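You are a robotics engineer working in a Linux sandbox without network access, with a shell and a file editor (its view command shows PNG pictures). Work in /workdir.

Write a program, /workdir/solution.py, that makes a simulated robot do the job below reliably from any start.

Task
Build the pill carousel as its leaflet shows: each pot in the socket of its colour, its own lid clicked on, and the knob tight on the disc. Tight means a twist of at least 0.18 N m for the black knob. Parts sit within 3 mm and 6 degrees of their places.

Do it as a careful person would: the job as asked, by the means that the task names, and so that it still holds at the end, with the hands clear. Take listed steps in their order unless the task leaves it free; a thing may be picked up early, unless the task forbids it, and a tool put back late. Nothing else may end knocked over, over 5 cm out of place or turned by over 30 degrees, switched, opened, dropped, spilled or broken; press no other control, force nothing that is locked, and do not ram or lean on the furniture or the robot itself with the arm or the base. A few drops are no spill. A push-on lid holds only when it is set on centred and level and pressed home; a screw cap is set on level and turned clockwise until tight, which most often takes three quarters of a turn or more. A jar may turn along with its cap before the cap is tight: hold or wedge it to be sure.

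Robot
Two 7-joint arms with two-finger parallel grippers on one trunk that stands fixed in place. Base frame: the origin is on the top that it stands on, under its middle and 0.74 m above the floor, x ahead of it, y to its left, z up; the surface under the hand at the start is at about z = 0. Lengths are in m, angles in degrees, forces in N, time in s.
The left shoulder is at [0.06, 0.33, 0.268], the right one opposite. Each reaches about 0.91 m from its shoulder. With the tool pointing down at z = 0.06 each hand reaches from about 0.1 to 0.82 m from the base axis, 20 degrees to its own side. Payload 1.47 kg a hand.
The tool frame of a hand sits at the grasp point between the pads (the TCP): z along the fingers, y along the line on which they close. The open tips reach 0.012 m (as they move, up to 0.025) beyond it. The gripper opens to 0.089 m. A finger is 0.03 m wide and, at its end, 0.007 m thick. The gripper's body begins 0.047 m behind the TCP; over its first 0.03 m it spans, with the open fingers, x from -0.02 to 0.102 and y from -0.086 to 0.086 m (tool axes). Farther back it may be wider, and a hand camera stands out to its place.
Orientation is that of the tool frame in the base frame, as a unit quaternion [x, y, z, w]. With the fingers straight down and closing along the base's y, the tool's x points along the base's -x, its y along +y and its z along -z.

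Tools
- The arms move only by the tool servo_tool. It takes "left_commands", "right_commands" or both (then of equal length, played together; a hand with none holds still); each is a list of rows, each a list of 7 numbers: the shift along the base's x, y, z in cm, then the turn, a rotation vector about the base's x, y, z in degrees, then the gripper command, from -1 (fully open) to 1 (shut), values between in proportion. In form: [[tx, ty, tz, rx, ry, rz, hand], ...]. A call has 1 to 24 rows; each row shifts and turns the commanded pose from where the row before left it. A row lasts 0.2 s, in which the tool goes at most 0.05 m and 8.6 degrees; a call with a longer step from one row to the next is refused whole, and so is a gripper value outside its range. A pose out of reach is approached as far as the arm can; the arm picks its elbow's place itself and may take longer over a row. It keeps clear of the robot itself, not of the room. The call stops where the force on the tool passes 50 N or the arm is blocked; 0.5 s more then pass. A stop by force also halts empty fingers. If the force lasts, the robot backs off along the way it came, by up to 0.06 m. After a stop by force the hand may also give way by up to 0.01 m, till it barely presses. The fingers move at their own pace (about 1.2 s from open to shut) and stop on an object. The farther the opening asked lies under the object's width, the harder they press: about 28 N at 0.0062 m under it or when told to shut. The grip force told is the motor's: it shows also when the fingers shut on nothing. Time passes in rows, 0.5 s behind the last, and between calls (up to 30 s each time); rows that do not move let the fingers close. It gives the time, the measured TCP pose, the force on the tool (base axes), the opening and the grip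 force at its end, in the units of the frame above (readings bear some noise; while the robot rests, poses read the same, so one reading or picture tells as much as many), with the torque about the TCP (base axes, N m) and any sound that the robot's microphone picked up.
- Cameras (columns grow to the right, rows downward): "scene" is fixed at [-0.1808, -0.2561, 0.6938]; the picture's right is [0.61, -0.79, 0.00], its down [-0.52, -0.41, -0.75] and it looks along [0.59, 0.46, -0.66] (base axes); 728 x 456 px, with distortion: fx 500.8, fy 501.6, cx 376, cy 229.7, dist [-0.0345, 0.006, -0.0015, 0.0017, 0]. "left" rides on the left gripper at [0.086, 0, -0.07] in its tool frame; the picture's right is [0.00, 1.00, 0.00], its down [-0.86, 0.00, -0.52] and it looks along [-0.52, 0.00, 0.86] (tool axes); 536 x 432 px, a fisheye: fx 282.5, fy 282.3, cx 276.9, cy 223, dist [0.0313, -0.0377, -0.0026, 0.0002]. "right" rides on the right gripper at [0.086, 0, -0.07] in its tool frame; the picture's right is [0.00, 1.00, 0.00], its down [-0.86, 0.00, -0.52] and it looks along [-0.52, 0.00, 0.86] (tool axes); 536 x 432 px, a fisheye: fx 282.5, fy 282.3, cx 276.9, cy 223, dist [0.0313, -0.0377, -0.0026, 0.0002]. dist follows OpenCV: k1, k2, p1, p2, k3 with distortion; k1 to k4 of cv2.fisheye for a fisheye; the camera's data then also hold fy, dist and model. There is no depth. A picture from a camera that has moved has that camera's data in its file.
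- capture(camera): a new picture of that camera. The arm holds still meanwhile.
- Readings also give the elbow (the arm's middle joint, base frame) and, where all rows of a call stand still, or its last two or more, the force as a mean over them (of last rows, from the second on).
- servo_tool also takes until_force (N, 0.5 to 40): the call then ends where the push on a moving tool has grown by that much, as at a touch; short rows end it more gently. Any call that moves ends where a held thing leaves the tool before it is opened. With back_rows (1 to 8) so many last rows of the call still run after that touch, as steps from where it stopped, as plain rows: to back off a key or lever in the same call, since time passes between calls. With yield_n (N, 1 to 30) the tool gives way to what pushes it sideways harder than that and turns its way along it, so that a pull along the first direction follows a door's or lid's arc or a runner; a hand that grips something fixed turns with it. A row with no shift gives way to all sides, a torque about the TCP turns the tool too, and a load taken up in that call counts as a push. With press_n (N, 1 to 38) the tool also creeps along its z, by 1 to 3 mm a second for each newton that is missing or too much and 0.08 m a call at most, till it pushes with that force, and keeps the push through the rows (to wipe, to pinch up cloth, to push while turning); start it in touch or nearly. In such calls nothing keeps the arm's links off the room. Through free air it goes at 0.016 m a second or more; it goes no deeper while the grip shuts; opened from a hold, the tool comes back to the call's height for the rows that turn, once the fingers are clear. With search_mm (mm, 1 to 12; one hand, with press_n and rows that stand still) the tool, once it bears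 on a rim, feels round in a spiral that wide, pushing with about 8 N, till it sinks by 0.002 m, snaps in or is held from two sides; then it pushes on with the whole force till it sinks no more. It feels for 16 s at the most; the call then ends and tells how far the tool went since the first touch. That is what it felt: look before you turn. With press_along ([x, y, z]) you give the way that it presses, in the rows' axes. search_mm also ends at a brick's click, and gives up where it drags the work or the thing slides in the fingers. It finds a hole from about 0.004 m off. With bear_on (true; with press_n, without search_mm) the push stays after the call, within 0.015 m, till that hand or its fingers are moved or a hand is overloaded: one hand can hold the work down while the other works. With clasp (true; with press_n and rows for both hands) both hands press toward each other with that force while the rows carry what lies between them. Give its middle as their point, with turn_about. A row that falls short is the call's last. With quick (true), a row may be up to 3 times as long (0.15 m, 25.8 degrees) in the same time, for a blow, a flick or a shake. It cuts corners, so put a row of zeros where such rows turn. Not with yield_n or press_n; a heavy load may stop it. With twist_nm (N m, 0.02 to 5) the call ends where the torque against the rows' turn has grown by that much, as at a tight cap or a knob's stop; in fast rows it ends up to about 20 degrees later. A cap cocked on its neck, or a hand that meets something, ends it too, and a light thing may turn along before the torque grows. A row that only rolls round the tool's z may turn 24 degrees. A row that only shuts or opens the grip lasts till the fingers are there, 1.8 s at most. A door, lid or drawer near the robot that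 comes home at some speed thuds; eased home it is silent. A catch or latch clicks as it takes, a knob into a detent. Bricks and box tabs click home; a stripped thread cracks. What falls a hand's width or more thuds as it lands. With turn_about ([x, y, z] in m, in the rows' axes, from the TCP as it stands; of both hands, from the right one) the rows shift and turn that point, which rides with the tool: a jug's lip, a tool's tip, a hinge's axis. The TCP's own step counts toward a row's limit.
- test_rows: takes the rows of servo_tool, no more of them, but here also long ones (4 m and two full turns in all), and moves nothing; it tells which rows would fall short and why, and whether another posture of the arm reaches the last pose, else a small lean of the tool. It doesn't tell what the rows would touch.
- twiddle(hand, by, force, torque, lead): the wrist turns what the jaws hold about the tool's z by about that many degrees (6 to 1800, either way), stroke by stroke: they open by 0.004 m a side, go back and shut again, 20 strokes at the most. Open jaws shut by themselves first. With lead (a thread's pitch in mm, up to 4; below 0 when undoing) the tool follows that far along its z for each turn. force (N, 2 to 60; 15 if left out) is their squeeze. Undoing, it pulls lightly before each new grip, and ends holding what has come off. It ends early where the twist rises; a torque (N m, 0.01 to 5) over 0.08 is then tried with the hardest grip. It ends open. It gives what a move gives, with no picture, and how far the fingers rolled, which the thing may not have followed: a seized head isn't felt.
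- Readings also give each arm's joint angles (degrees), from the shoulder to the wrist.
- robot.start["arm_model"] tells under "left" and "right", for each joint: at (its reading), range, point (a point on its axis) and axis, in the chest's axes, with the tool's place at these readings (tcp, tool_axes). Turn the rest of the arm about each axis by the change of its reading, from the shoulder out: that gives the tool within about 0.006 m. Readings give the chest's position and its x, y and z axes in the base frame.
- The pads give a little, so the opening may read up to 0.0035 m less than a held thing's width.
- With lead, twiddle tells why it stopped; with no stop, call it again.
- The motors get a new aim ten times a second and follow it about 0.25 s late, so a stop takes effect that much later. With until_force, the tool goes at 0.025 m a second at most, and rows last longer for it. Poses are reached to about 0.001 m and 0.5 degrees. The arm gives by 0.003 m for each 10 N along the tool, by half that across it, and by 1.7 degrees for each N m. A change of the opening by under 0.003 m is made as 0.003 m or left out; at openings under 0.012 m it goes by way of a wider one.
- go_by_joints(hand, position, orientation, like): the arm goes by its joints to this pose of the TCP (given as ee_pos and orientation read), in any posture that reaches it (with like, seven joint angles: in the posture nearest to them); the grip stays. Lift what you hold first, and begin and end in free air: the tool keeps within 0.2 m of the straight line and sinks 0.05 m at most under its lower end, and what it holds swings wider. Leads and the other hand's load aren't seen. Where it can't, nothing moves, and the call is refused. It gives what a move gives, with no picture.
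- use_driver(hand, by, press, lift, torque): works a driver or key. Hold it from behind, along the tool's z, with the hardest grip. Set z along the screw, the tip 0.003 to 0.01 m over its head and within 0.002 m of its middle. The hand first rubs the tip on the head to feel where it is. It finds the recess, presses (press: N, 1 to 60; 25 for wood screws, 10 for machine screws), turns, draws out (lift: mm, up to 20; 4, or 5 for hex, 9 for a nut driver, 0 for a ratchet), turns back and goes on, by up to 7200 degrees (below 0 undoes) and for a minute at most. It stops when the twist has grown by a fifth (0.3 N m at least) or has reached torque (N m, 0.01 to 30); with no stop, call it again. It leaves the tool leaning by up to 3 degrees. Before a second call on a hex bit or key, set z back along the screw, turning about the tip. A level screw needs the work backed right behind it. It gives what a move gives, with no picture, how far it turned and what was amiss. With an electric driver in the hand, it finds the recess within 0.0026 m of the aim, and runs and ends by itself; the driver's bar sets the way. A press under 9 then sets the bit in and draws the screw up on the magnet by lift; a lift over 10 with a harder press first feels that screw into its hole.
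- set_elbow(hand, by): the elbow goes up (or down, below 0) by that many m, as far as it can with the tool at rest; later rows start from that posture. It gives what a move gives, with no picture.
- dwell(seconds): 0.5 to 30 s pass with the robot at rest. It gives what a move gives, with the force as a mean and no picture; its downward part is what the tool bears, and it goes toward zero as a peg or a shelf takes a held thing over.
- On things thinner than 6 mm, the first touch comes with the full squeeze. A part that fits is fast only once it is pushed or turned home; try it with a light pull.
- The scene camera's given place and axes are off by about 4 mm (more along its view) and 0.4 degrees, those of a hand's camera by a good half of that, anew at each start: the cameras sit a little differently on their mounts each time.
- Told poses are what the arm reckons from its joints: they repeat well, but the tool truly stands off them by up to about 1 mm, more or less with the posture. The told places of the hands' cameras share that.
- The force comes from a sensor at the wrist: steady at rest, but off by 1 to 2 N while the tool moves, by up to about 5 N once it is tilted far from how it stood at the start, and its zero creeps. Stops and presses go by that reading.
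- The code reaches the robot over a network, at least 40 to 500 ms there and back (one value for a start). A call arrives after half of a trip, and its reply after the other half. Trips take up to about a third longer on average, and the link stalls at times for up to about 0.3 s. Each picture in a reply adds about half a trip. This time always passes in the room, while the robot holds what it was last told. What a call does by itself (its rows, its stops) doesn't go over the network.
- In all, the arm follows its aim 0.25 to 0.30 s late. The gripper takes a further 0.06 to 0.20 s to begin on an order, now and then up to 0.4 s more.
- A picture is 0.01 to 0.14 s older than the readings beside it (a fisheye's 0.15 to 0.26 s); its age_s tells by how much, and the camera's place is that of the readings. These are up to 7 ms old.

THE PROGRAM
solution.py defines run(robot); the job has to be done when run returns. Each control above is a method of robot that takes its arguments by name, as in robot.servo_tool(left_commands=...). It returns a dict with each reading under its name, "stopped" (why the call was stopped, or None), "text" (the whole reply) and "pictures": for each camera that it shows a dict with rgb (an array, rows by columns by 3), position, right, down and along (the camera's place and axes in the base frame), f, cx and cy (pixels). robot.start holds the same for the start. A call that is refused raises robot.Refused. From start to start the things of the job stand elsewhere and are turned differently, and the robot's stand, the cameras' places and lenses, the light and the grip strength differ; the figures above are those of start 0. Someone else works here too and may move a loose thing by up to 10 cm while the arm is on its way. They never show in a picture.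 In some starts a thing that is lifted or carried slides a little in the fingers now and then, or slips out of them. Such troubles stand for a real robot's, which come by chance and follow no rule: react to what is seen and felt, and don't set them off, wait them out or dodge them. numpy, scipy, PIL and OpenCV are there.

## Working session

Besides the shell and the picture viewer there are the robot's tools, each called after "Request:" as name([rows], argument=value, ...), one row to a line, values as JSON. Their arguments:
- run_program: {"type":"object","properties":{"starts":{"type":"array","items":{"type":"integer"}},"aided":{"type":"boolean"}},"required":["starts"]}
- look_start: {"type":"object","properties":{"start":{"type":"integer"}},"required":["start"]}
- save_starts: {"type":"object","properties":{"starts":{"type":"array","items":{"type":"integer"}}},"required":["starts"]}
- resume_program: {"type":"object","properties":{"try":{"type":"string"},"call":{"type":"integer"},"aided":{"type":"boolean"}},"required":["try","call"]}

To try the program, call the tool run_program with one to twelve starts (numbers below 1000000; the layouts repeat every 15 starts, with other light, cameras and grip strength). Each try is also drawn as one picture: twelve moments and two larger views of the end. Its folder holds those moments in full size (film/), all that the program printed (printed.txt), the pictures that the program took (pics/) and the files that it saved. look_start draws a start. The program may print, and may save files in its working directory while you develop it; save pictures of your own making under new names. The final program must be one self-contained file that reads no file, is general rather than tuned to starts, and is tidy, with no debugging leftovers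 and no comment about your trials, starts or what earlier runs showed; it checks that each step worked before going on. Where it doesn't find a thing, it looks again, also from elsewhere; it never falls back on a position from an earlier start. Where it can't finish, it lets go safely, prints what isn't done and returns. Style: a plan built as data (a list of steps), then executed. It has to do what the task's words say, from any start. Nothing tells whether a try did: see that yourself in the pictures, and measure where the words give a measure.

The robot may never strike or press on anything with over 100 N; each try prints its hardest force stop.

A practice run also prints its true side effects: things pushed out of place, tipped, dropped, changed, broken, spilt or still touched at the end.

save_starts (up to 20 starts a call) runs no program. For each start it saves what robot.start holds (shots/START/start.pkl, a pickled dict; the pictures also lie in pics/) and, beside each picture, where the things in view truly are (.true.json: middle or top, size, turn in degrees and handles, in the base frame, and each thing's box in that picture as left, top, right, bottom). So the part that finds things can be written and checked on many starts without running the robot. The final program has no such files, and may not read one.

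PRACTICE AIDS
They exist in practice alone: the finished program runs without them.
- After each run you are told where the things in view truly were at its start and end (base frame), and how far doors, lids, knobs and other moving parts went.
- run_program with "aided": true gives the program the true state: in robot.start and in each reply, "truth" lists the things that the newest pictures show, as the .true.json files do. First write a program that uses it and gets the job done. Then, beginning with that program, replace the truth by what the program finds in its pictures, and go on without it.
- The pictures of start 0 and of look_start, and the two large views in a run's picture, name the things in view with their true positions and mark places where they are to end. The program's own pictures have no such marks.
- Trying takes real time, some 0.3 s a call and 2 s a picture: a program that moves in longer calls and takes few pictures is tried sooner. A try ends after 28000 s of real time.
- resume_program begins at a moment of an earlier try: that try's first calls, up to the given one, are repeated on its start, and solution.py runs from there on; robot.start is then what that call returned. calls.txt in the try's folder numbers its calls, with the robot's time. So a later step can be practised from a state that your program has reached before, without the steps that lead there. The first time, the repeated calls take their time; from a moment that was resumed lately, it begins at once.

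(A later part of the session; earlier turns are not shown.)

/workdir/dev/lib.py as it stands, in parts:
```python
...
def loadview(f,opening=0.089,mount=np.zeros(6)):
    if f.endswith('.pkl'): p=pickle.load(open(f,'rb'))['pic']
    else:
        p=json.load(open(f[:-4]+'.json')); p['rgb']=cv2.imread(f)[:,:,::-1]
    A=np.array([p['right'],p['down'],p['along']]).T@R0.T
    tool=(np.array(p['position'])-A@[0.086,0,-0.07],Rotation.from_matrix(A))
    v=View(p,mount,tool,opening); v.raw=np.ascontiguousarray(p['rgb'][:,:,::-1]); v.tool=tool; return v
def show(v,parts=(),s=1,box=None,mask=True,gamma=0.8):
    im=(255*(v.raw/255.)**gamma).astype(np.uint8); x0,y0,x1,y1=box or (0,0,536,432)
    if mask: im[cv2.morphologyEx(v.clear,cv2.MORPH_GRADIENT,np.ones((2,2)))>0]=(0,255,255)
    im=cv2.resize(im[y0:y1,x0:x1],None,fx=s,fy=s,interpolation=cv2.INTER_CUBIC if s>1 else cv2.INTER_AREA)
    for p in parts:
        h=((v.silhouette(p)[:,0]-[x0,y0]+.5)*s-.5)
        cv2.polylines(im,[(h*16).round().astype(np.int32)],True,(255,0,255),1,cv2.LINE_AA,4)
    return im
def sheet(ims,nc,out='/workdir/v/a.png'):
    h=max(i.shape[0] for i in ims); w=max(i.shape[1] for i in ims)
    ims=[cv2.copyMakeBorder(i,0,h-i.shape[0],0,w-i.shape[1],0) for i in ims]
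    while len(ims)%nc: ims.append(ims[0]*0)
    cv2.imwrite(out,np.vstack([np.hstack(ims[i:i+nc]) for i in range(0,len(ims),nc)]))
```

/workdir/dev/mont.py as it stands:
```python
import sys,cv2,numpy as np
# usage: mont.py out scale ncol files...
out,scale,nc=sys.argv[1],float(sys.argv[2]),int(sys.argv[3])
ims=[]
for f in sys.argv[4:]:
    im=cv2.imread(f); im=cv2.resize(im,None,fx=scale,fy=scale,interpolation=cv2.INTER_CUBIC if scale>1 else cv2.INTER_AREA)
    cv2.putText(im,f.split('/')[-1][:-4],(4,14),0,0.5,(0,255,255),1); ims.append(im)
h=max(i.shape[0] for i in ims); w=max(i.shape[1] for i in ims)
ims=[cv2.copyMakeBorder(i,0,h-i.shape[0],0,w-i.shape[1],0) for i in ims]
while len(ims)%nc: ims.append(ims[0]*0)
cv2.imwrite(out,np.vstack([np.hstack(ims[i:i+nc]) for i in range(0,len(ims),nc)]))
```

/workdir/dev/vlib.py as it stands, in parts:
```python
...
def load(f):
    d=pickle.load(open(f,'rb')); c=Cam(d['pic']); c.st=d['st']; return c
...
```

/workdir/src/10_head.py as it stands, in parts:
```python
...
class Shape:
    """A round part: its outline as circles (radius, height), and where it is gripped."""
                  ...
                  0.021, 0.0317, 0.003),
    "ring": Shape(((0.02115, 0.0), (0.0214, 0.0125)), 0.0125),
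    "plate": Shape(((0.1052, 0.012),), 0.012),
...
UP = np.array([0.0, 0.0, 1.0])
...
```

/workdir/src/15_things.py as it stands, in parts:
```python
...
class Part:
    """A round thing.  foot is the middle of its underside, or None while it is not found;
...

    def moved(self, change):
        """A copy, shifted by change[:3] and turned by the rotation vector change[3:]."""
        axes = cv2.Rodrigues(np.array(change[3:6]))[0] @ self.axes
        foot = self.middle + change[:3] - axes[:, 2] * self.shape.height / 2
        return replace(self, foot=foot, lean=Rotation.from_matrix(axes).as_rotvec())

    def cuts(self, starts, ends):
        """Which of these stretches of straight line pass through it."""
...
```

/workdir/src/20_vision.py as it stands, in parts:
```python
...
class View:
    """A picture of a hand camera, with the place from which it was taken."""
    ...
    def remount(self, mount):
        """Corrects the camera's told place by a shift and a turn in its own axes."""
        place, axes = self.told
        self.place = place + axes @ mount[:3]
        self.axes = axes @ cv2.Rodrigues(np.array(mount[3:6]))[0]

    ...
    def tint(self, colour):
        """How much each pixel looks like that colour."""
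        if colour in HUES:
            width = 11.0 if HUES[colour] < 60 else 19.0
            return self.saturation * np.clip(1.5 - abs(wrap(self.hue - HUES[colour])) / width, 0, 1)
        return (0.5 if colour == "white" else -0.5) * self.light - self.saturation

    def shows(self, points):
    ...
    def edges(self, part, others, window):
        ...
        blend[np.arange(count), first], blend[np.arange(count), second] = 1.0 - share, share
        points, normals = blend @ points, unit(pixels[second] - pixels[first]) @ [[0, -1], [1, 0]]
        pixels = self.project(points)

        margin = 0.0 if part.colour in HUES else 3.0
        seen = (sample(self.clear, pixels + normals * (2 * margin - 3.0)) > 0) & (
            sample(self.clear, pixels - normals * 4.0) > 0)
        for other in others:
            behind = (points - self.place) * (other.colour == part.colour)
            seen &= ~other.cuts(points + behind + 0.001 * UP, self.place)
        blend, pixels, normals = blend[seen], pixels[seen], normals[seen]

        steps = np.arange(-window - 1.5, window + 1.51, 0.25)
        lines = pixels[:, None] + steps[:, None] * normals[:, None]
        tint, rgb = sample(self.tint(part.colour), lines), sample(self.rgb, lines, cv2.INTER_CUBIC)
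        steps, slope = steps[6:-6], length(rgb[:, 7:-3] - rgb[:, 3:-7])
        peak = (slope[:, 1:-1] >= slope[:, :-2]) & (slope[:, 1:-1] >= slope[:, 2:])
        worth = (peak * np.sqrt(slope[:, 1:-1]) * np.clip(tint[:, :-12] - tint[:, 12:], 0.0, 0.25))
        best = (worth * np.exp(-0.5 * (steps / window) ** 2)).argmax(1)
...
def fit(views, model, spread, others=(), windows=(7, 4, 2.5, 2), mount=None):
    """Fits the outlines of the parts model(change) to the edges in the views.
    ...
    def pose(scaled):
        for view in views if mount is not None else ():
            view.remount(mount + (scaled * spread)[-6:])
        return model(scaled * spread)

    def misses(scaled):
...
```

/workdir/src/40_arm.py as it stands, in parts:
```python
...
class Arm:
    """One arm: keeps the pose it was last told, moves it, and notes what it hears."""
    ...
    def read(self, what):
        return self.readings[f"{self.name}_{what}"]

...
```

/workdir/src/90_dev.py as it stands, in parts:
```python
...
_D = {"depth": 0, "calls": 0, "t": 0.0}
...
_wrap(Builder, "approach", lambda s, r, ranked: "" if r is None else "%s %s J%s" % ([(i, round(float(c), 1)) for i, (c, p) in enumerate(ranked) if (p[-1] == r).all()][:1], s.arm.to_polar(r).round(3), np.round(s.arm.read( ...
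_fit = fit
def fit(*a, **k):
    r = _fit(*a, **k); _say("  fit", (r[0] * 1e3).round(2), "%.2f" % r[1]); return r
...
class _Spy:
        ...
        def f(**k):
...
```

```bash
cd /workdir && grep -E "measure_hold|< lower|!|TRUTH|> fit_|left the tool" runs/012_start3/log.txt | cut -c1-170 | head -90; sed -n '/> fit_pot orange/,/> fit_pot yellow/p' runs/012_start3/log.txt | cut -c1-200
```

```text
  45.8 #28  > fit_pot red pot@[0.489  0.5125 0.    ]
  62.6 #37      . capture TRUTH red pill pot [0.458, 0.138, 0.082] 0 
  62.6 #37    < measure_hold View = None pot [-0.5282  0.064  41.5504] pitch 0.3
  67.2 #39   < lower  = 0.0002 
  69.7 #41  > fit_pot orange pot@[0.5417 0.4118 0.    ]
  74.6 #44      . capture TRUTH red pill pot [0.471, 0.17, 0.03] 0 
  87.2 #50      . capture TRUTH orange pill pot [0.436, 0.092, 0.081] 0 
  87.2 #50    < measure_hold View = None pot [-0.713   0.0786 41.0268] pitch 0.5
  91.8 #52   < lower  = 0.0002 
  94.2 #54  > fit_pot yellow pot@[0.5251 0.3238 0.    ]
  99.6 #57      . capture TRUTH orange pill pot [0.434, 0.126, 0.03] 0 
 108.5 #64      . capture TRUTH yellow pill pot [0.49, 0.403, 0.018] 0 
 121.6 #72       . servo 24  [0.4379, 0.2468, 0.1543] F [0.5, 0.1, -0.2] Tz 0.01 w 0.0281 0.1 ez 0.565 heard: thud | stopped in row 9 (left hand): the held thing left the
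 121.6 #72    ! approach Trouble('stopped in row 9 (left hand): the held thing left the tool; the commanded pose is now the measured one')
 121.6 #72   ! aim Trouble('stopped in row 9 (left hand): the held thing left the tool; the commanded pose is now the measured one')
 121.6 #72  ! fit_pot Trouble('stopped in row 9 (left hand): the held thing left the tool; the commanded pose is now the measured one')
 122.4 #73  > fit_pot green pot@[0.5799 0.5079 0.    ]
 130.7 #77      . capture TRUTH yellow pill pot [0.547, 0.253, 0.018] 90 
 141.9 #83      . capture TRUTH green pill pot [0.331, 0.207, 0.081] 0 
 141.9 #83    < measure_hold View = None pot [-2.5226  0.028  41.3101] pitch 12.7
 141.9 #83   ! aim Trouble('the green pot has slid in the fingers')
 141.9 #83  ! fit_pot Trouble('the green pot has slid in the fingers')
 153.1 #89    < lower  = 0.0036 
 155.9 #91  > fit_pot blue pot@[0.394  0.4137 0.    ]
 160.8 #94      . capture TRUTH green pill pot [0.248, 0.095, 0.018] 0 
 169.6 #100      . capture TRUTH blue pill pot [0.374, 0.25, 0.082] 0 
 169.6 #100    < measure_hold View = None pot [-0.0929 -0.2423 41.1399] pitch 0.2
 174.3 #102   < lower  = 0.0004 
 177.0 #104  > fit_pot teal pot@[0.2419 0.4095 0.    ]
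 180.2 #107      . capture TRUTH blue pill pot [0.409, 0.252, 0.03] 0 
 191.6 #113      . capture TRUTH teal pill pot [0.337, 0.199, 0.081] 0 
 191.6 #113    < measure_hold View = None pot [ 0.9584 -0.1733 39.7847] pitch 0.1
 196.2 #115   < lower  = 0.0007 
 198.8 #117  > fit_pot purple pot@[0.247  0.2771 0.    ]
 201.1 #120      . capture TRUTH teal pill pot [0.356, 0.229, 0.03] 0 
 213.6 #126      . capture TRUTH purple pill pot [0.45, 0.259, 0.081] 0 
 213.6 #126    < measure_hold View = None pot [-1.6846 -0.1029 40.8488] pitch 12.4
 213.6 #126   ! aim Trouble('the purple pot has slid in the fingers')
 213.6 #126  ! fit_pot Trouble('the purple pot has slid in the fingers')
 221.1 #130       . servo 24  [0.4845, 0.3379, 0.1463] F [0.4, 0.3, 0.4] Tz 0.0 w 0.0268 0.1 ez 0.537 heard: thud | stopped in row 21 (left hand): the held thing left the
 221.1 #130    ! approach Trouble('stopped in row 21 (left hand): the held thing left the tool; the commanded pose is now the measured one')
 221.1 #130   ! set_down Trouble('stopped in row 21 (left hand): the held thing left the tool; the commanded pose is now the measured one')
 221.1 #130  ! recover Trouble('stopped in row 21 (left hand): the held thing left the tool; the commanded pose is now the measured one')
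 221.1 #130  > fit_pot green pot@[0.25 0.1  0.  ]
 225.2 #133      . capture TRUTH purple pill pot [0.445, 0.339, 0.018] 0 
 234.9 #139      . capture TRUTH green pill pot [0.332, 0.206, 0.082] 0 
 234.9 #139    < measure_hold View = None pot [-1.7712  0.2212 42.8878] pitch 5.7
 238.8 #141   < lower  = 0.0091 
 249.8 #145  > fit_pot yellow pot@None
 253.4 #147       . capture TRUTH green pill pot [0.342, 0.173, 0.03] 0 
 290.8 #173    ! search Trouble('the yellow pot is nowhere to be seen')
 290.8 #173   ! pick Trouble('the yellow pot is nowhere to be seen')
 290.8 #173  ! fit_pot Trouble('the yellow pot is nowhere to be seen')
 292.0 #174  > fit_pot purple pot@None
 315.2 #187      . capture TRUTH purple pill pot [0.45, 0.26, 0.082] 0 
 315.2 #187    < measure_hold View = None pot [-2.7203  0.0629 41.0223] pitch 12.3
 315.2 #187   ! aim Trouble('the purple pot has slid in the fingers')
 315.2 #187  ! fit_pot Trouble('the purple pot has slid in the fingers')
 330.1 #194    < lower  = 0.0032 
 333.0 #196  > fit_pot purple pot@[0.49 0.34 0.  ]
 335.0 #199      . capture TRUTH purple pill pot [0.495, 0.342, 0.018] 0 
 347.6 #205      . capture TRUTH purple pill pot [0.449, 0.26, 0.081] 0 
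 347.6 #205    < measure_hold View = None pot [-2.4274 -0.7239 44.3668] pitch 0.5
 351.8 #207   < lower  = 0.0089 
 360.6 #211  > fit_pot yellow pot@None
 364.4 #213       . capture TRUTH purple pill pot [0.459, 0.226, 0.03] 0 
 401.7 #239    ! search Trouble('the yellow pot is nowhere to be seen')
 401.7 #239   ! pick Trouble('the yellow pot is nowhere to be seen')
 401.7 #239  ! fit_pot Trouble('the yellow pot is nowhere to be seen')
 403.2 #240  > fit_pot yellow pot@None
 442.9 #268    ! search Trouble('the yellow pot is nowhere to be seen')
 442.9 #268   ! pick Trouble('the yellow pot is nowhere to be seen')
 442.9 #268  ! fit_pot Trouble('the yellow pot is nowhere to be seen')
  69.7 #41  > fit_pot orange pot@[0.5417 0.4118 0.    ]
  69.7 #41   > pick orange pot@[0.5417 0.4118 0.    ]
  74.6 #43       . servo 20  [0.5422, 0.4114, 0.0966] F [0.4, 0.3, 0.1] Tz 0.0 w 0.0567 0.0 ez 0.54 
  74.6 #43    < approach list = [ 0.5417  0.4118  0.0413 84.6314  0.    ] [(0, 0.1)] [ 9.631  0.489  0.041 75.     0.   ] J[ -5  14  -5 123   2  43  74]
  74.6 #44      . capture TRUTH red pill pot [0.471, 0.17, 0.03] 0 
  74.6 #44       fit [0.64 0.87 0.21 0.   0.   0.  ] 0.96
  74.6 #44    < measure orange pot@[0.5417 0.4118 0.    ],View = True orange pot@[0.5424 0.4126 0.    ]
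  74.6 #44    > grasp orange pot@[0.5424 0.4126 0.    ],[ 0.5424  0.4126  0.0413 84.6314  0.    ]
  78.1 #45       . servo 13 {'until_force': 6.0} [0.5429, 0.4127, 0.0414] F [0.4, 0.2, 0.4] Tz 0.0 w 0.0567 0.1 ez 0.5239 
  80.0 #46       . servo 1  [0.5429, 0.4127, 0.0413] F [0.6, 0.2, 0.3] Tz 0.0 w 0.0348 21.4 ez 0.5239 
  80.0 #46    < grasp  = True 
  81.7 #47      . servo 5  [0.5424, 0.4123, 0.0966] F [0.1, 0.0, 0.1] Tz 0.0 w 0.0348 21.5 ez 0.5399 
  81.7 #47   > aim orange pot@None
  87.2 #49       . servo 23  [0.4356, 0.0919, 0.1048] F [0.2, -0.5, 0.1] Tz 0.01 w 0.0348 21.4 ez 0.554 
  87.2 #49    < approach list = [ 0.4346  0.1266  0.0533 91.433   0.2533] [(0, 2.9)] [-28.508   0.426   0.053 119.941   0.253] J[ 10   6  22 132  -4  42 127]
  87.2 #50      . capture TRUTH orange pill pot [0.436, 0.092, 0.081] 0 
  87.2 #50       fit [-0.47  0.74 -0.22  0.    3.76  0.  ] 0.93
  87.2 #50       fit [ 0.01 -0.01  0.05  0.    0.    0.  ] 0.96
  87.2 #50    < measure_hold View = None pot [-0.713   0.0786 41.0268] pitch 0.5
  87.2 #50       fit [-0.25 -0.34 -0.09  0.11] 0.94
  87.2 #50    < measure_base View = True [0.4065 0.1863] 345.69
  87.2 #50   < aim  = [ 0.4336  0.1264  0.053  91.433   0.4861] 
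  87.2 #50   > lower [ 0.4336  0.1264  0.053  91.433   0.4861],0.0150
  89.5 #51      . servo 7  [0.433, 0.1265, 0.0705] F [0.4, 0.3, 0.2] Tz 0.01 w 0.0348 21.5 ez 0.5519 
  91.8 #52      . servo 9 {'until_force': 4.0} [0.4342, 0.1264, 0.0532] F [0.1, 0.1, 0.5] Tz 0.01 w 0.0348 21.8 ez 0.5471 stopped in row 8 (left hand): the force on the tool changed by as much as was 
  91.8 #52   < lower  = 0.0002 
  92.8 #53     . servo 1  [0.4341, 0.1265, 0.0532] F [0.1, 0.2, 0.2] Tz 0.01 w 0.0452 0.0 ez 0.5471 
  94.2 #54     . servo 4  [0.4346, 0.126, 0.0937] F [0.6, 0.2, -0.3] Tz 0.0 w 0.0452 0.0 ez 0.5559 
  94.2 #54  > fit_pot yellow pot@[0.5251 0.3238 0.    ]
```

```bash
cd /workdir && awk '$2=="#78"||$2=="#79"||$2=="#80"||$2=="#82"||$2=="#83"||$2=="#89"||$2=="#139"||$2=="#140"||$2=="#141"||$2=="#142"||$2=="#143"||$2=="#205"||$2=="#207"||$2=="#208"||$2=="#57"||$2=="#58"||$2=="#59"' runs/012_start3/log.txt | grep -vE "> |! " | cut -c1-330; cd runs/012_start3/pics; python3 /workdir/dev/mont.py /workdir/v/a.png 0.75 4 050_left.png 083_left.png 139_left.png 205_left.png 147_left.png 064_left.png 133_left.png 126_left.png
```

```text
  99.6 #57      . capture TRUTH orange pill pot [0.434, 0.126, 0.03] 0 
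  99.6 #57       fit [-0.79  2.92  0.28  0.    0.    0.  ] 0.99
  99.6 #57    < measure yellow pot@[0.5251 0.3238 0.    ],View = True yellow pot@[0.5243 0.3267 0.    ]
 103.0 #58       . servo 13 {'until_force': 6.0} [0.524, 0.3262, 0.0406] F [0.2, -0.3, -0.3] Tz 0.01 w 0.0572 0.0 ez 0.5323 
 104.4 #59       . servo 1  [0.5239, 0.3262, 0.0406] F [0.4, -0.2, -0.2] Tz 0.01 w 0.0273 0.1 ez 0.5323 
 134.1 #78       . servo 13 {'until_force': 6.0} [0.5805, 0.5078, 0.0418] F [0.4, -0.2, 0.2] Tz 0.01 w 0.0572 0.0 ez 0.492 
 136.1 #79       . servo 1  [0.5803, 0.5077, 0.0416] F [0.3, -0.4, 0.0] Tz 0.01 w 0.0359 27.4 ez 0.492 
 136.1 #79    < grasp  = True 
 137.7 #80      . servo 5  [0.5803, 0.5076, 0.096] F [0.9, 0.0, -0.2] Tz 0.01 w 0.0359 27.1 ez 0.511 
 141.9 #82       . servo 17  [0.3314, 0.2065, 0.1055] F [0.3, 0.2, -0.5] Tz 0.01 w 0.0356 26.8 ez 0.5591 
 141.9 #82    < approach list = [  0.3413   0.1729   0.0536 -74.0894   0.0319] [(0, 2.0)] [-29.19    0.322   0.054 -44.9     0.032] J[ 20 -22   5 161   3  42 -52]
 141.9 #83      . capture TRUTH green pill pot [0.331, 0.207, 0.081] 0 
 141.9 #83       fit [  -0.76    0.7     2.      0.   -100.03    0.  ] 0.76
 141.9 #83       fit [ 1.61  0.65  0.15  0.   29.48  0.  ] 0.77
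 141.9 #83       fit [ -2.51   0.41   1.23   0.   -22.5    0.  ] 0.65
 141.9 #83       fit [ -1.96   0.77  -2.18   0.   -45.44   0.  ] 0.70
 141.9 #83       fit [ 0.72  0.62 -4.07  0.   61.77  0.  ] 0.76
 141.9 #83       fit [ -3.32   0.87  -2.22   0.   -91.28   0.  ] 0.68
 141.9 #83       fit [-2.86  1.02 -6.61  0.    9.01  0.  ] 0.71
 141.9 #83       fit [-0.39  0.56 -6.59  0.   37.94  0.  ] 0.67
 141.9 #83       fit [ -3.65   1.01  -2.69   0.   -27.08   0.  ] 0.27
 141.9 #83    < measure_hold View = None pot [-2.5226  0.028  41.3101] pitch 12.7
 153.1 #89       . servo 18 {'until_force': 4.0} [0.2508, 0.1061, 0.0445] F [0.9, -0.1, -0.2] Tz -0.02 w 0.0356 26.1 ez 0.565 stopped in row 16 (left hand): the force on the tool changed by as much as was asked; the commanded pose now lies on the row's line, as far along as the tool got
 153.1 #89    < lower  = 0.0036 
 234.9 #139      . capture TRUTH green pill pot [0.332, 0.206, 0.082] 0 
 234.9 #139       fit [  0.12   0.6    1.18   0.   -93.87   0.  ] 0.83
 234.9 #139    < measure_hold View = None pot [-1.7712  0.2212 42.8878] pitch 5.7
 234.9 #139       fit [ 0.02 -0.33  0.8   0.7 ] 0.97
 234.9 #139    < measure_base View = True [0.407 0.187] 345.74
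 234.9 #139   < aim  = [  0.3419   0.1764   0.0548 -73.8784   5.7369] 
 237.2 #140      . servo 7  [0.3409, 0.1759, 0.0734] F [0.6, 0.2, -0.5] Tz 0.0 w 0.0359 23.4 ez 0.4799 
 238.8 #141      . servo 9 {'until_force': 4.0} [0.3423, 0.1765, 0.0639] F [0.1, 0.0, 0.3] Tz -0.01 w 0.0359 23.3 ez 0.4802 stopped in row 5 (left hand): the force on the tool changed by as much as was asked; the commanded pose now lies on the row's line, as far along as the tool got
 238.8 #141   < lower  = 0.0091 
 245.7 #142     . servo 3 {'press_n': 8.0, 'search_mm': 3} [0.3419, 0.1775, 0.055] F [0.7, 0.3, 0.1] Tz -0.01 w 0.0359 22.9 ez 0.4859 the left tool went since the first touch: [-0.0003, 0.0012, -0.0087] | stopped in row 3 (left hand): it sank and bears again, or is held from two sides; the commanded pose is now the measured one
 247.1 #143     . servo 5 {'until_force': 4.0} [0.3418, 0.1774, 0.0548] F [0.5, 0.2, -0.2] Tz 0.0 w 0.0359 22.7 ez 0.4859 stopped in row 4 (left hand): the force on the tool changed by as much as was asked; the commanded pose now lies on the row's line, as far along as the tool got
 347.6 #205      . capture TRUTH purple pill pot [0.449, 0.26, 0.081] 0 
 347.6 #205       fit [  -0.09    0.33    1.53    0.   -110.17    0.  ] 0.65
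 347.6 #205       fit [ 2.02  0.27 -0.13  0.   32.55  0.  ] 0.71
 347.6 #205       fit [-2.27  0.48  0.91  0.   -9.89  0.  ] 0.71
 347.6 #205       fit [ -0.6    0.32  -3.04   0.   -98.42   0.  ] 0.66
 347.6 #205       fit [ 1.53  0.32 -4.68  0.   45.5   0.  ] 0.72
 347.6 #205       fit [ -2.7    0.31  -3.38   0.   -34.94   0.  ] 0.64
 347.6 #205       fit [ -2.36  -0.29  -6.89   0.   -20.33   0.  ] 0.74
 347.6 #205       fit [  -2.47    0.02    0.42    0.   -103.62    0.  ] 0.43
 347.6 #205       fit [  0.82   0.32   0.22   0.   -17.27   0.  ] 0.27
 347.6 #205       fit [ 0.15 -0.33  0.24  0.    0.    0.  ] 0.69
 347.6 #205    < measure_hold View = None pot [-2.4274 -0.7239 44.3668] pitch 0.5
 347.6 #205       fit [-0.57 -0.47  0.3  -0.52] 0.98
 347.6 #205    < measure_base View = True [0.4065 0.1866] 345.71
 347.6 #205   < aim  = [  0.4589   0.2242   0.0564 -74.4663   0.4812] 
 351.8 #207      . servo 9 {'until_force': 4.0} [0.4585, 0.2245, 0.0653] F [0.3, -0.2, 0.7] Tz 0.0 w 0.0356 24.3 ez 0.5541 stopped in row 5 (left hand): the force on the tool changed by as much as was asked; the commanded pose now lies on the row's line, as far along as the tool got
 351.8 #207   < lower  = 0.0089 
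 356.2 #208     . servo 3 {'press_n': 8.0, 'search_mm': 3} [0.4586, 0.226, 0.0533] F [0.2, 0.0, 0.8] Tz 0.0 w 0.0356 24.3 ez 0.552 the left tool went since the first touch: [-0.0008, 0.0017, -0.012] | stopped in row 3 (left hand): it sank and bears again, or is held from two sides; the commanded pose is now the measured one[ WARN:0@0.007] global loadsave.cpp:275 findDecoder imread_('050_left.png'): can't open/read file: check file path/integrity
Traceback (most recent call last):
  File "/workdir/dev/mont.py", line 6, in <module>
    im=cv2.imread(f); im=cv2.resize(im,None,fx=scale,fy=scale,interpolation=cv2.INTER_CUBIC if scale>1 else cv2.INTER_AREA)
                         ~~~~~~~~~~^^^^^^^^^^^^^^^^^^^^^^^^^^^^^^^^^^^^^^^^^^^^^^^^^^^^^^^^^^^^^^^^^^^^^^^^^^^^^^^^^^^^^^^^
cv2.error: OpenCV(4.12.0) /io/opencv/modules/imgproc/src/resize.cpp:4208: error: (-215:Assertion failed) !ssize.empty() in function 'resize'
```

View /workdir/v/a.png

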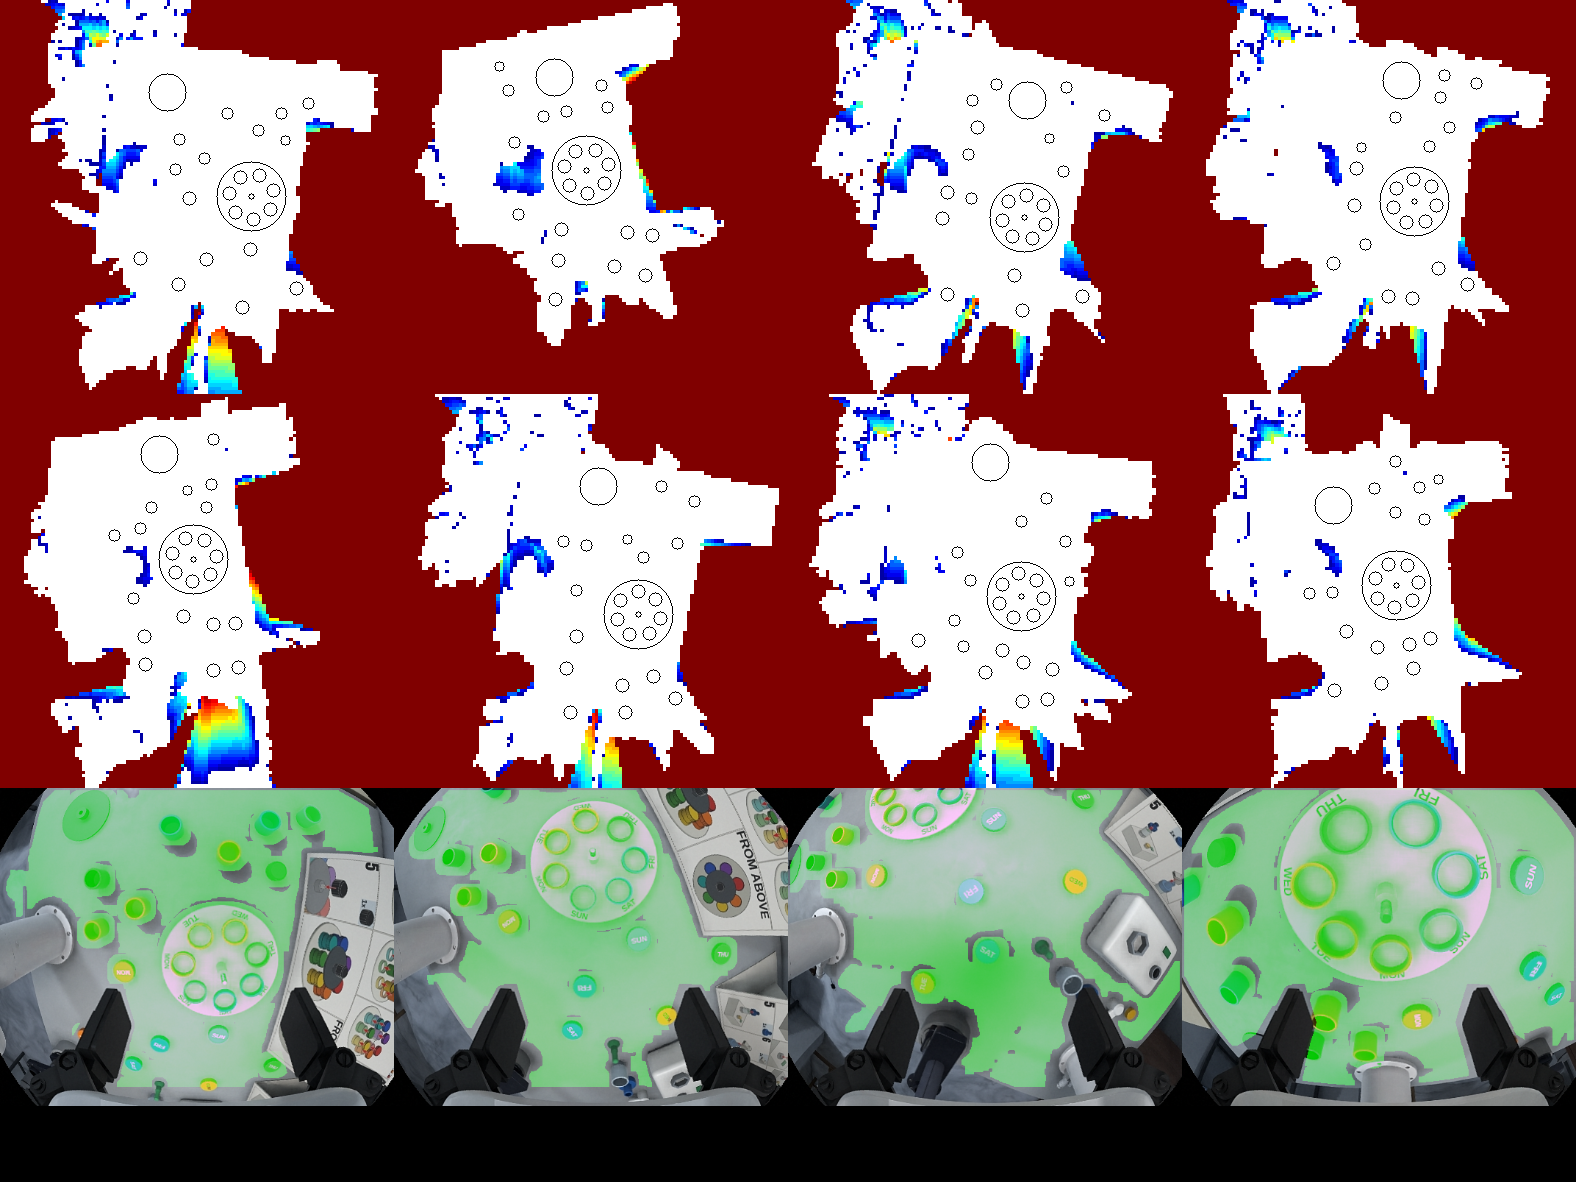

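```bash
cd /workdir/runs/012_start3; grep -E "capture" calls.txt | awk '{printf "%s:%s ", $1,$2} END{print ""}' | cut -c1-900; sed -n 1,4p calls.txt | cut -c1-150
```

```text
5:15.2 7:17.4 9:19.6 11:21.9 13:24.1 15:26.3 17:29.3 19:32.1 22:38.6 25:41.9 28:45.9 31:50.6 37:62.7 44:74.7 50:87.3 57:99.7 64:108.6 67:111.9 77:130.8 83:142.1 94:160.9 100:169.8 107:180.3 113:191.7 120:201.2 126:213.7 133:225.3 139:235.0 147:253.6 149:257.6 151:260.4 153:264.2 155:267.0 157:271.3 159:273.9 161:276.1 163:278.3 165:280.6 167:282.8 169:285.0 171:288.1 173:290.9 176:294.4 178:298.4 181:303.0 187:315.3 199:335.1 205:347.7 213:364.5 215:368.5 217:371.3 219:375.2 221:378.0 223:382.2 225:384.9 227:387.1 229:389.3 231:391.5 233:393.8 235:396.0 237:399.0 239:401.9 242:405.5 244:409.6 246:412.4 248:416.2 250:419.1 252:423.3 254:425.9 256:428.1 258:430.4 260:432.6 262:434.8 264:437.0 266:440.1 268:443.0 
1 2.8 s servo_tool
2 8.3 s servo_tool
3 13.7 s servo_tool
4 15.1 s servo_tool
```

```bash
cd /workdir && cat >> dev/lib.py <<'EOF'
def pic(run,call):
    d=glob.glob(f'/workdir/runs/{run}')[0]
    caps=[int(l.split()[0]) for l in open(d+'/calls.txt') if 'capture' in l]
    fs=[f for f in sorted(glob.glob(d+'/pics/*.png'),key=lambda f:int(f.split('/')[-1].split('_')[0])) if '/000_' not in f]
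    return fs[caps.index(call)-(len(caps)-len(fs))]
def rv(run,call,opening=None):
    d=glob.glob(f'/workdir/runs/{run}')[0]; f=pic(run,call)
    try: m={j['call']:j for j in map(json.loads,open(d+'/views.jsonl'))}[call]
    except Exception: return loadview(f,opening or 0.035)
    p=json.load(open(f[:-4]+'.json')); p['rgb']=cv2.imread(f)[:,:,::-1]
    tool=(np.array(m['pos']),Rotation.from_quat(m['quat']))
    v=View(p,np.array(m['mount']),tool,m['w']); v.raw=np.ascontiguousarray(p['rgb'][:,:,::-1]); v.tool=tool; v.meta=m; return v
def label(im,t): cv2.putText(im,str(t),(4,16),0,0.55,(0,255,255),2); return im
EOF
python3 - <<'EOF'
s=open('/workdir/src/90_dev.py').read()
s=s.replace('''_fit = fit
''','''import json as _js
_look = Arm.look
def _look2(s):
    v = _look(s)
    with open("views.jsonl", "a") as f: print(_js.dumps(dict(call=_D["calls"], pos=s.read("ee_pos"), quat=s.read("orientation"), w=s.read("gripper_width"), force=s.read("finger_force"), mount=s.mount.tolist(), truth=_T)), file=f)
    return v
Arm.look = _look2
_fit = fit
''')
open('/workdir/src/90_dev.py','w').write(s)
EOF
cd dev; cat > t5.py <<'EOF'
from lib import *
ims=[]
for c in (50,83,126,113):
    v=rv('012*',c); ims.append(label(show(v,[Part('pot','red',v.tool[0]-.041*UP)][:0],2.4,(195,130,360,360),False,0.7),c))
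sheet(ims,4)
EOF
python3 t5.py
```

```text
(no output)
```

View /workdir/v/a.png

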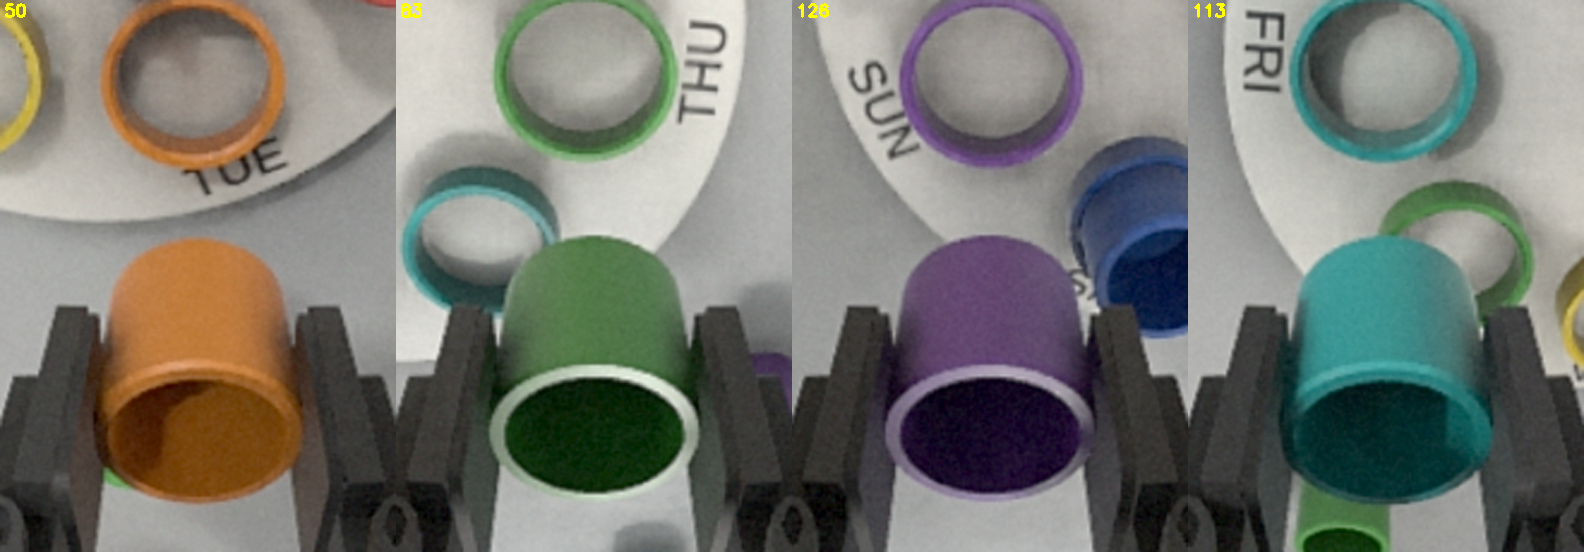

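```bash
cd /workdir && python3 - <<'EOF'
def edit(f,*pairs):
    s=open(f).read()
    for a,b in pairs:
        assert s.count(a)==1,(f,a,s.count(a)); s=s.replace(a,b)
    open(f,'w').write(s)
def between(f,a,b,new):
    s=open(f).read(); i=s.index(a); j=s.index(b,i) if b else len(s); open(f,'w').write(s[:i]+new+s[j:])
import inspect
open('dev/ed.py','w').write('''def edit(f,*pairs):
    f='/workdir/src/'+f; s=open(f).read()
    for a,b in pairs:
        assert s.count(a)==1,(f,a,s.count(a)); s=s.replace(a,b)
    open(f,'w').write(s)
def between(f,a,b,new):
    f='/workdir/src/'+f; s=open(f).read(); i=s.index(a); j=s.index(b,i) if b else len(s); open(f,'w').write(s[:i]+new+s[j:])
''')
EOF
cd dev; python3 - <<'EOF'
from ed import *
edit('10_head.py',('''    "ring": Shape''','''    "mouth": Shape(((0.015, 0.036),), 0.036),
    "ring": Shape'''))
edit('15_things.py',('''    def moved(self, change):
        """A copy''','''    def features(self):
        """What shows edges: the part's outline and, on a pot, the inner edge of the rim."""
        return [self, replace(self, kind="mouth", colour="shade")][:1 + (self.kind == "pot")]

    def moved(self, change):
        """A copy'''))
edit('20_vision.py',('''        return (0.5 if colour == "white" else -0.5) * self.light - self.saturation
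''','''        greyness = 0.0 if colour == "shade" else -self.saturation
        return (0.5 if colour == "white" else -0.5) * self.light + greyness
'''),('''            behind = (points - self.place) * (other.colour == part.colour)
            seen &= ~other.cuts(points + behind + 0.001 * UP, self.place)
''','''            beyond = 1.0 if other.colour == part.colour else -0.01  # like on like shows no edge
            seen &= ~other.cuts(points + beyond * (points - self.place), self.place)
'''),('''        return model(scaled * spread)
''','''        return [feature for part in model(scaled * spread) for feature in part.features()]
'''))
EOF
cat > t5.py <<'EOF'
from lib import *
import re
m=np.array([float(x) for x in re.findall(r'-?\d+\.\d*',[l for l in open('/workdir/runs/012_start3/log.txt') if ' fit [' in l][0].split('[')[1].split(']')[0])])[4:]/1e3
for c,col in ((37,'red'),(50,'orange'),(83,'green'),(100,'blue'),(113,'teal'),(126,'purple'),(139,'green'),(187,'purple'),(205,'purple')):
    v=rv('012*',c); v.remount(m); A=np.kron(np.eye(2),v.tool[1].as_matrix()); p=Part('pot',col,v.tool[0]-.0413*UP)
    o=[]
    for sp,w in (([.002,.002,.001,0,0,0],(4,3,2,2)),([.003,.002,.003,0,0,0],(10,6,3,2,2)),([.003,.002,.002,0,.06,0],(10,6,3,2,2))):
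        ch,sh=fit([v],lambda c:[p.moved(A@c)],sp,(),w); o+=[(ch[:3]*1e3).round(2),np.degrees(ch[4]).round(1),round(sh,2)]
    print(c,*o)
EOF
python3 t5.py
```

```text
37 [-0.52  1.16  0.03] 0.0 0.93 [-0.53  1.14  0.03] 0.0 0.93 [-0.54  1.16  0.07] 0.3 0.93
50 [-0.32  1.24 -0.57] 0.0 0.89 [-0.26  1.19 -0.61] 0.0 0.91 [-0.27  1.22 -0.55] 0.5 0.92
83 [-0.1   1.32 -0.25] 0.0 0.89 [-0.07  1.34 -0.27] 0.0 0.91 [-0.14  1.34 -0.19] 0.1 0.9
100 [-0.36  1.03 -0.41] 0.0 0.9 [-0.27  1.04 -0.49] 0.0 0.92 [-0.21  1.01 -0.51] 0.5 0.94
113 [ 0.73  1.01 -1.82] 0.0 0.95 [ 0.87  0.98 -1.92] 0.0 0.95 [ 0.88  1.03 -1.89] 0.5 0.93
126 [ 0.37  1.17 -0.66] 0.0 0.93 [ 0.46  1.17 -0.74] 0.0 0.93 [ 0.45  1.2  -0.67] 0.6 0.93
139 [ 0.47  1.17 -0.64] 0.0 0.95 [ 0.55  1.14 -0.7 ] 0.0 0.9 [ 0.6   1.15 -0.68] 0.5 0.94
187 [-0.53  1.06 -0.5 ] 0.0 0.93 [-0.48  1.09 -0.55] 0.0 0.96 [-0.45  1.05 -0.5 ] 0.4 0.96
205 [ 0.27  1.13 -0.35] 0.0 0.92 [ 0.33  1.1  -0.4 ] 0.0 0.92 [ 0.34  1.15 -0.35] 0.6 0.92
```

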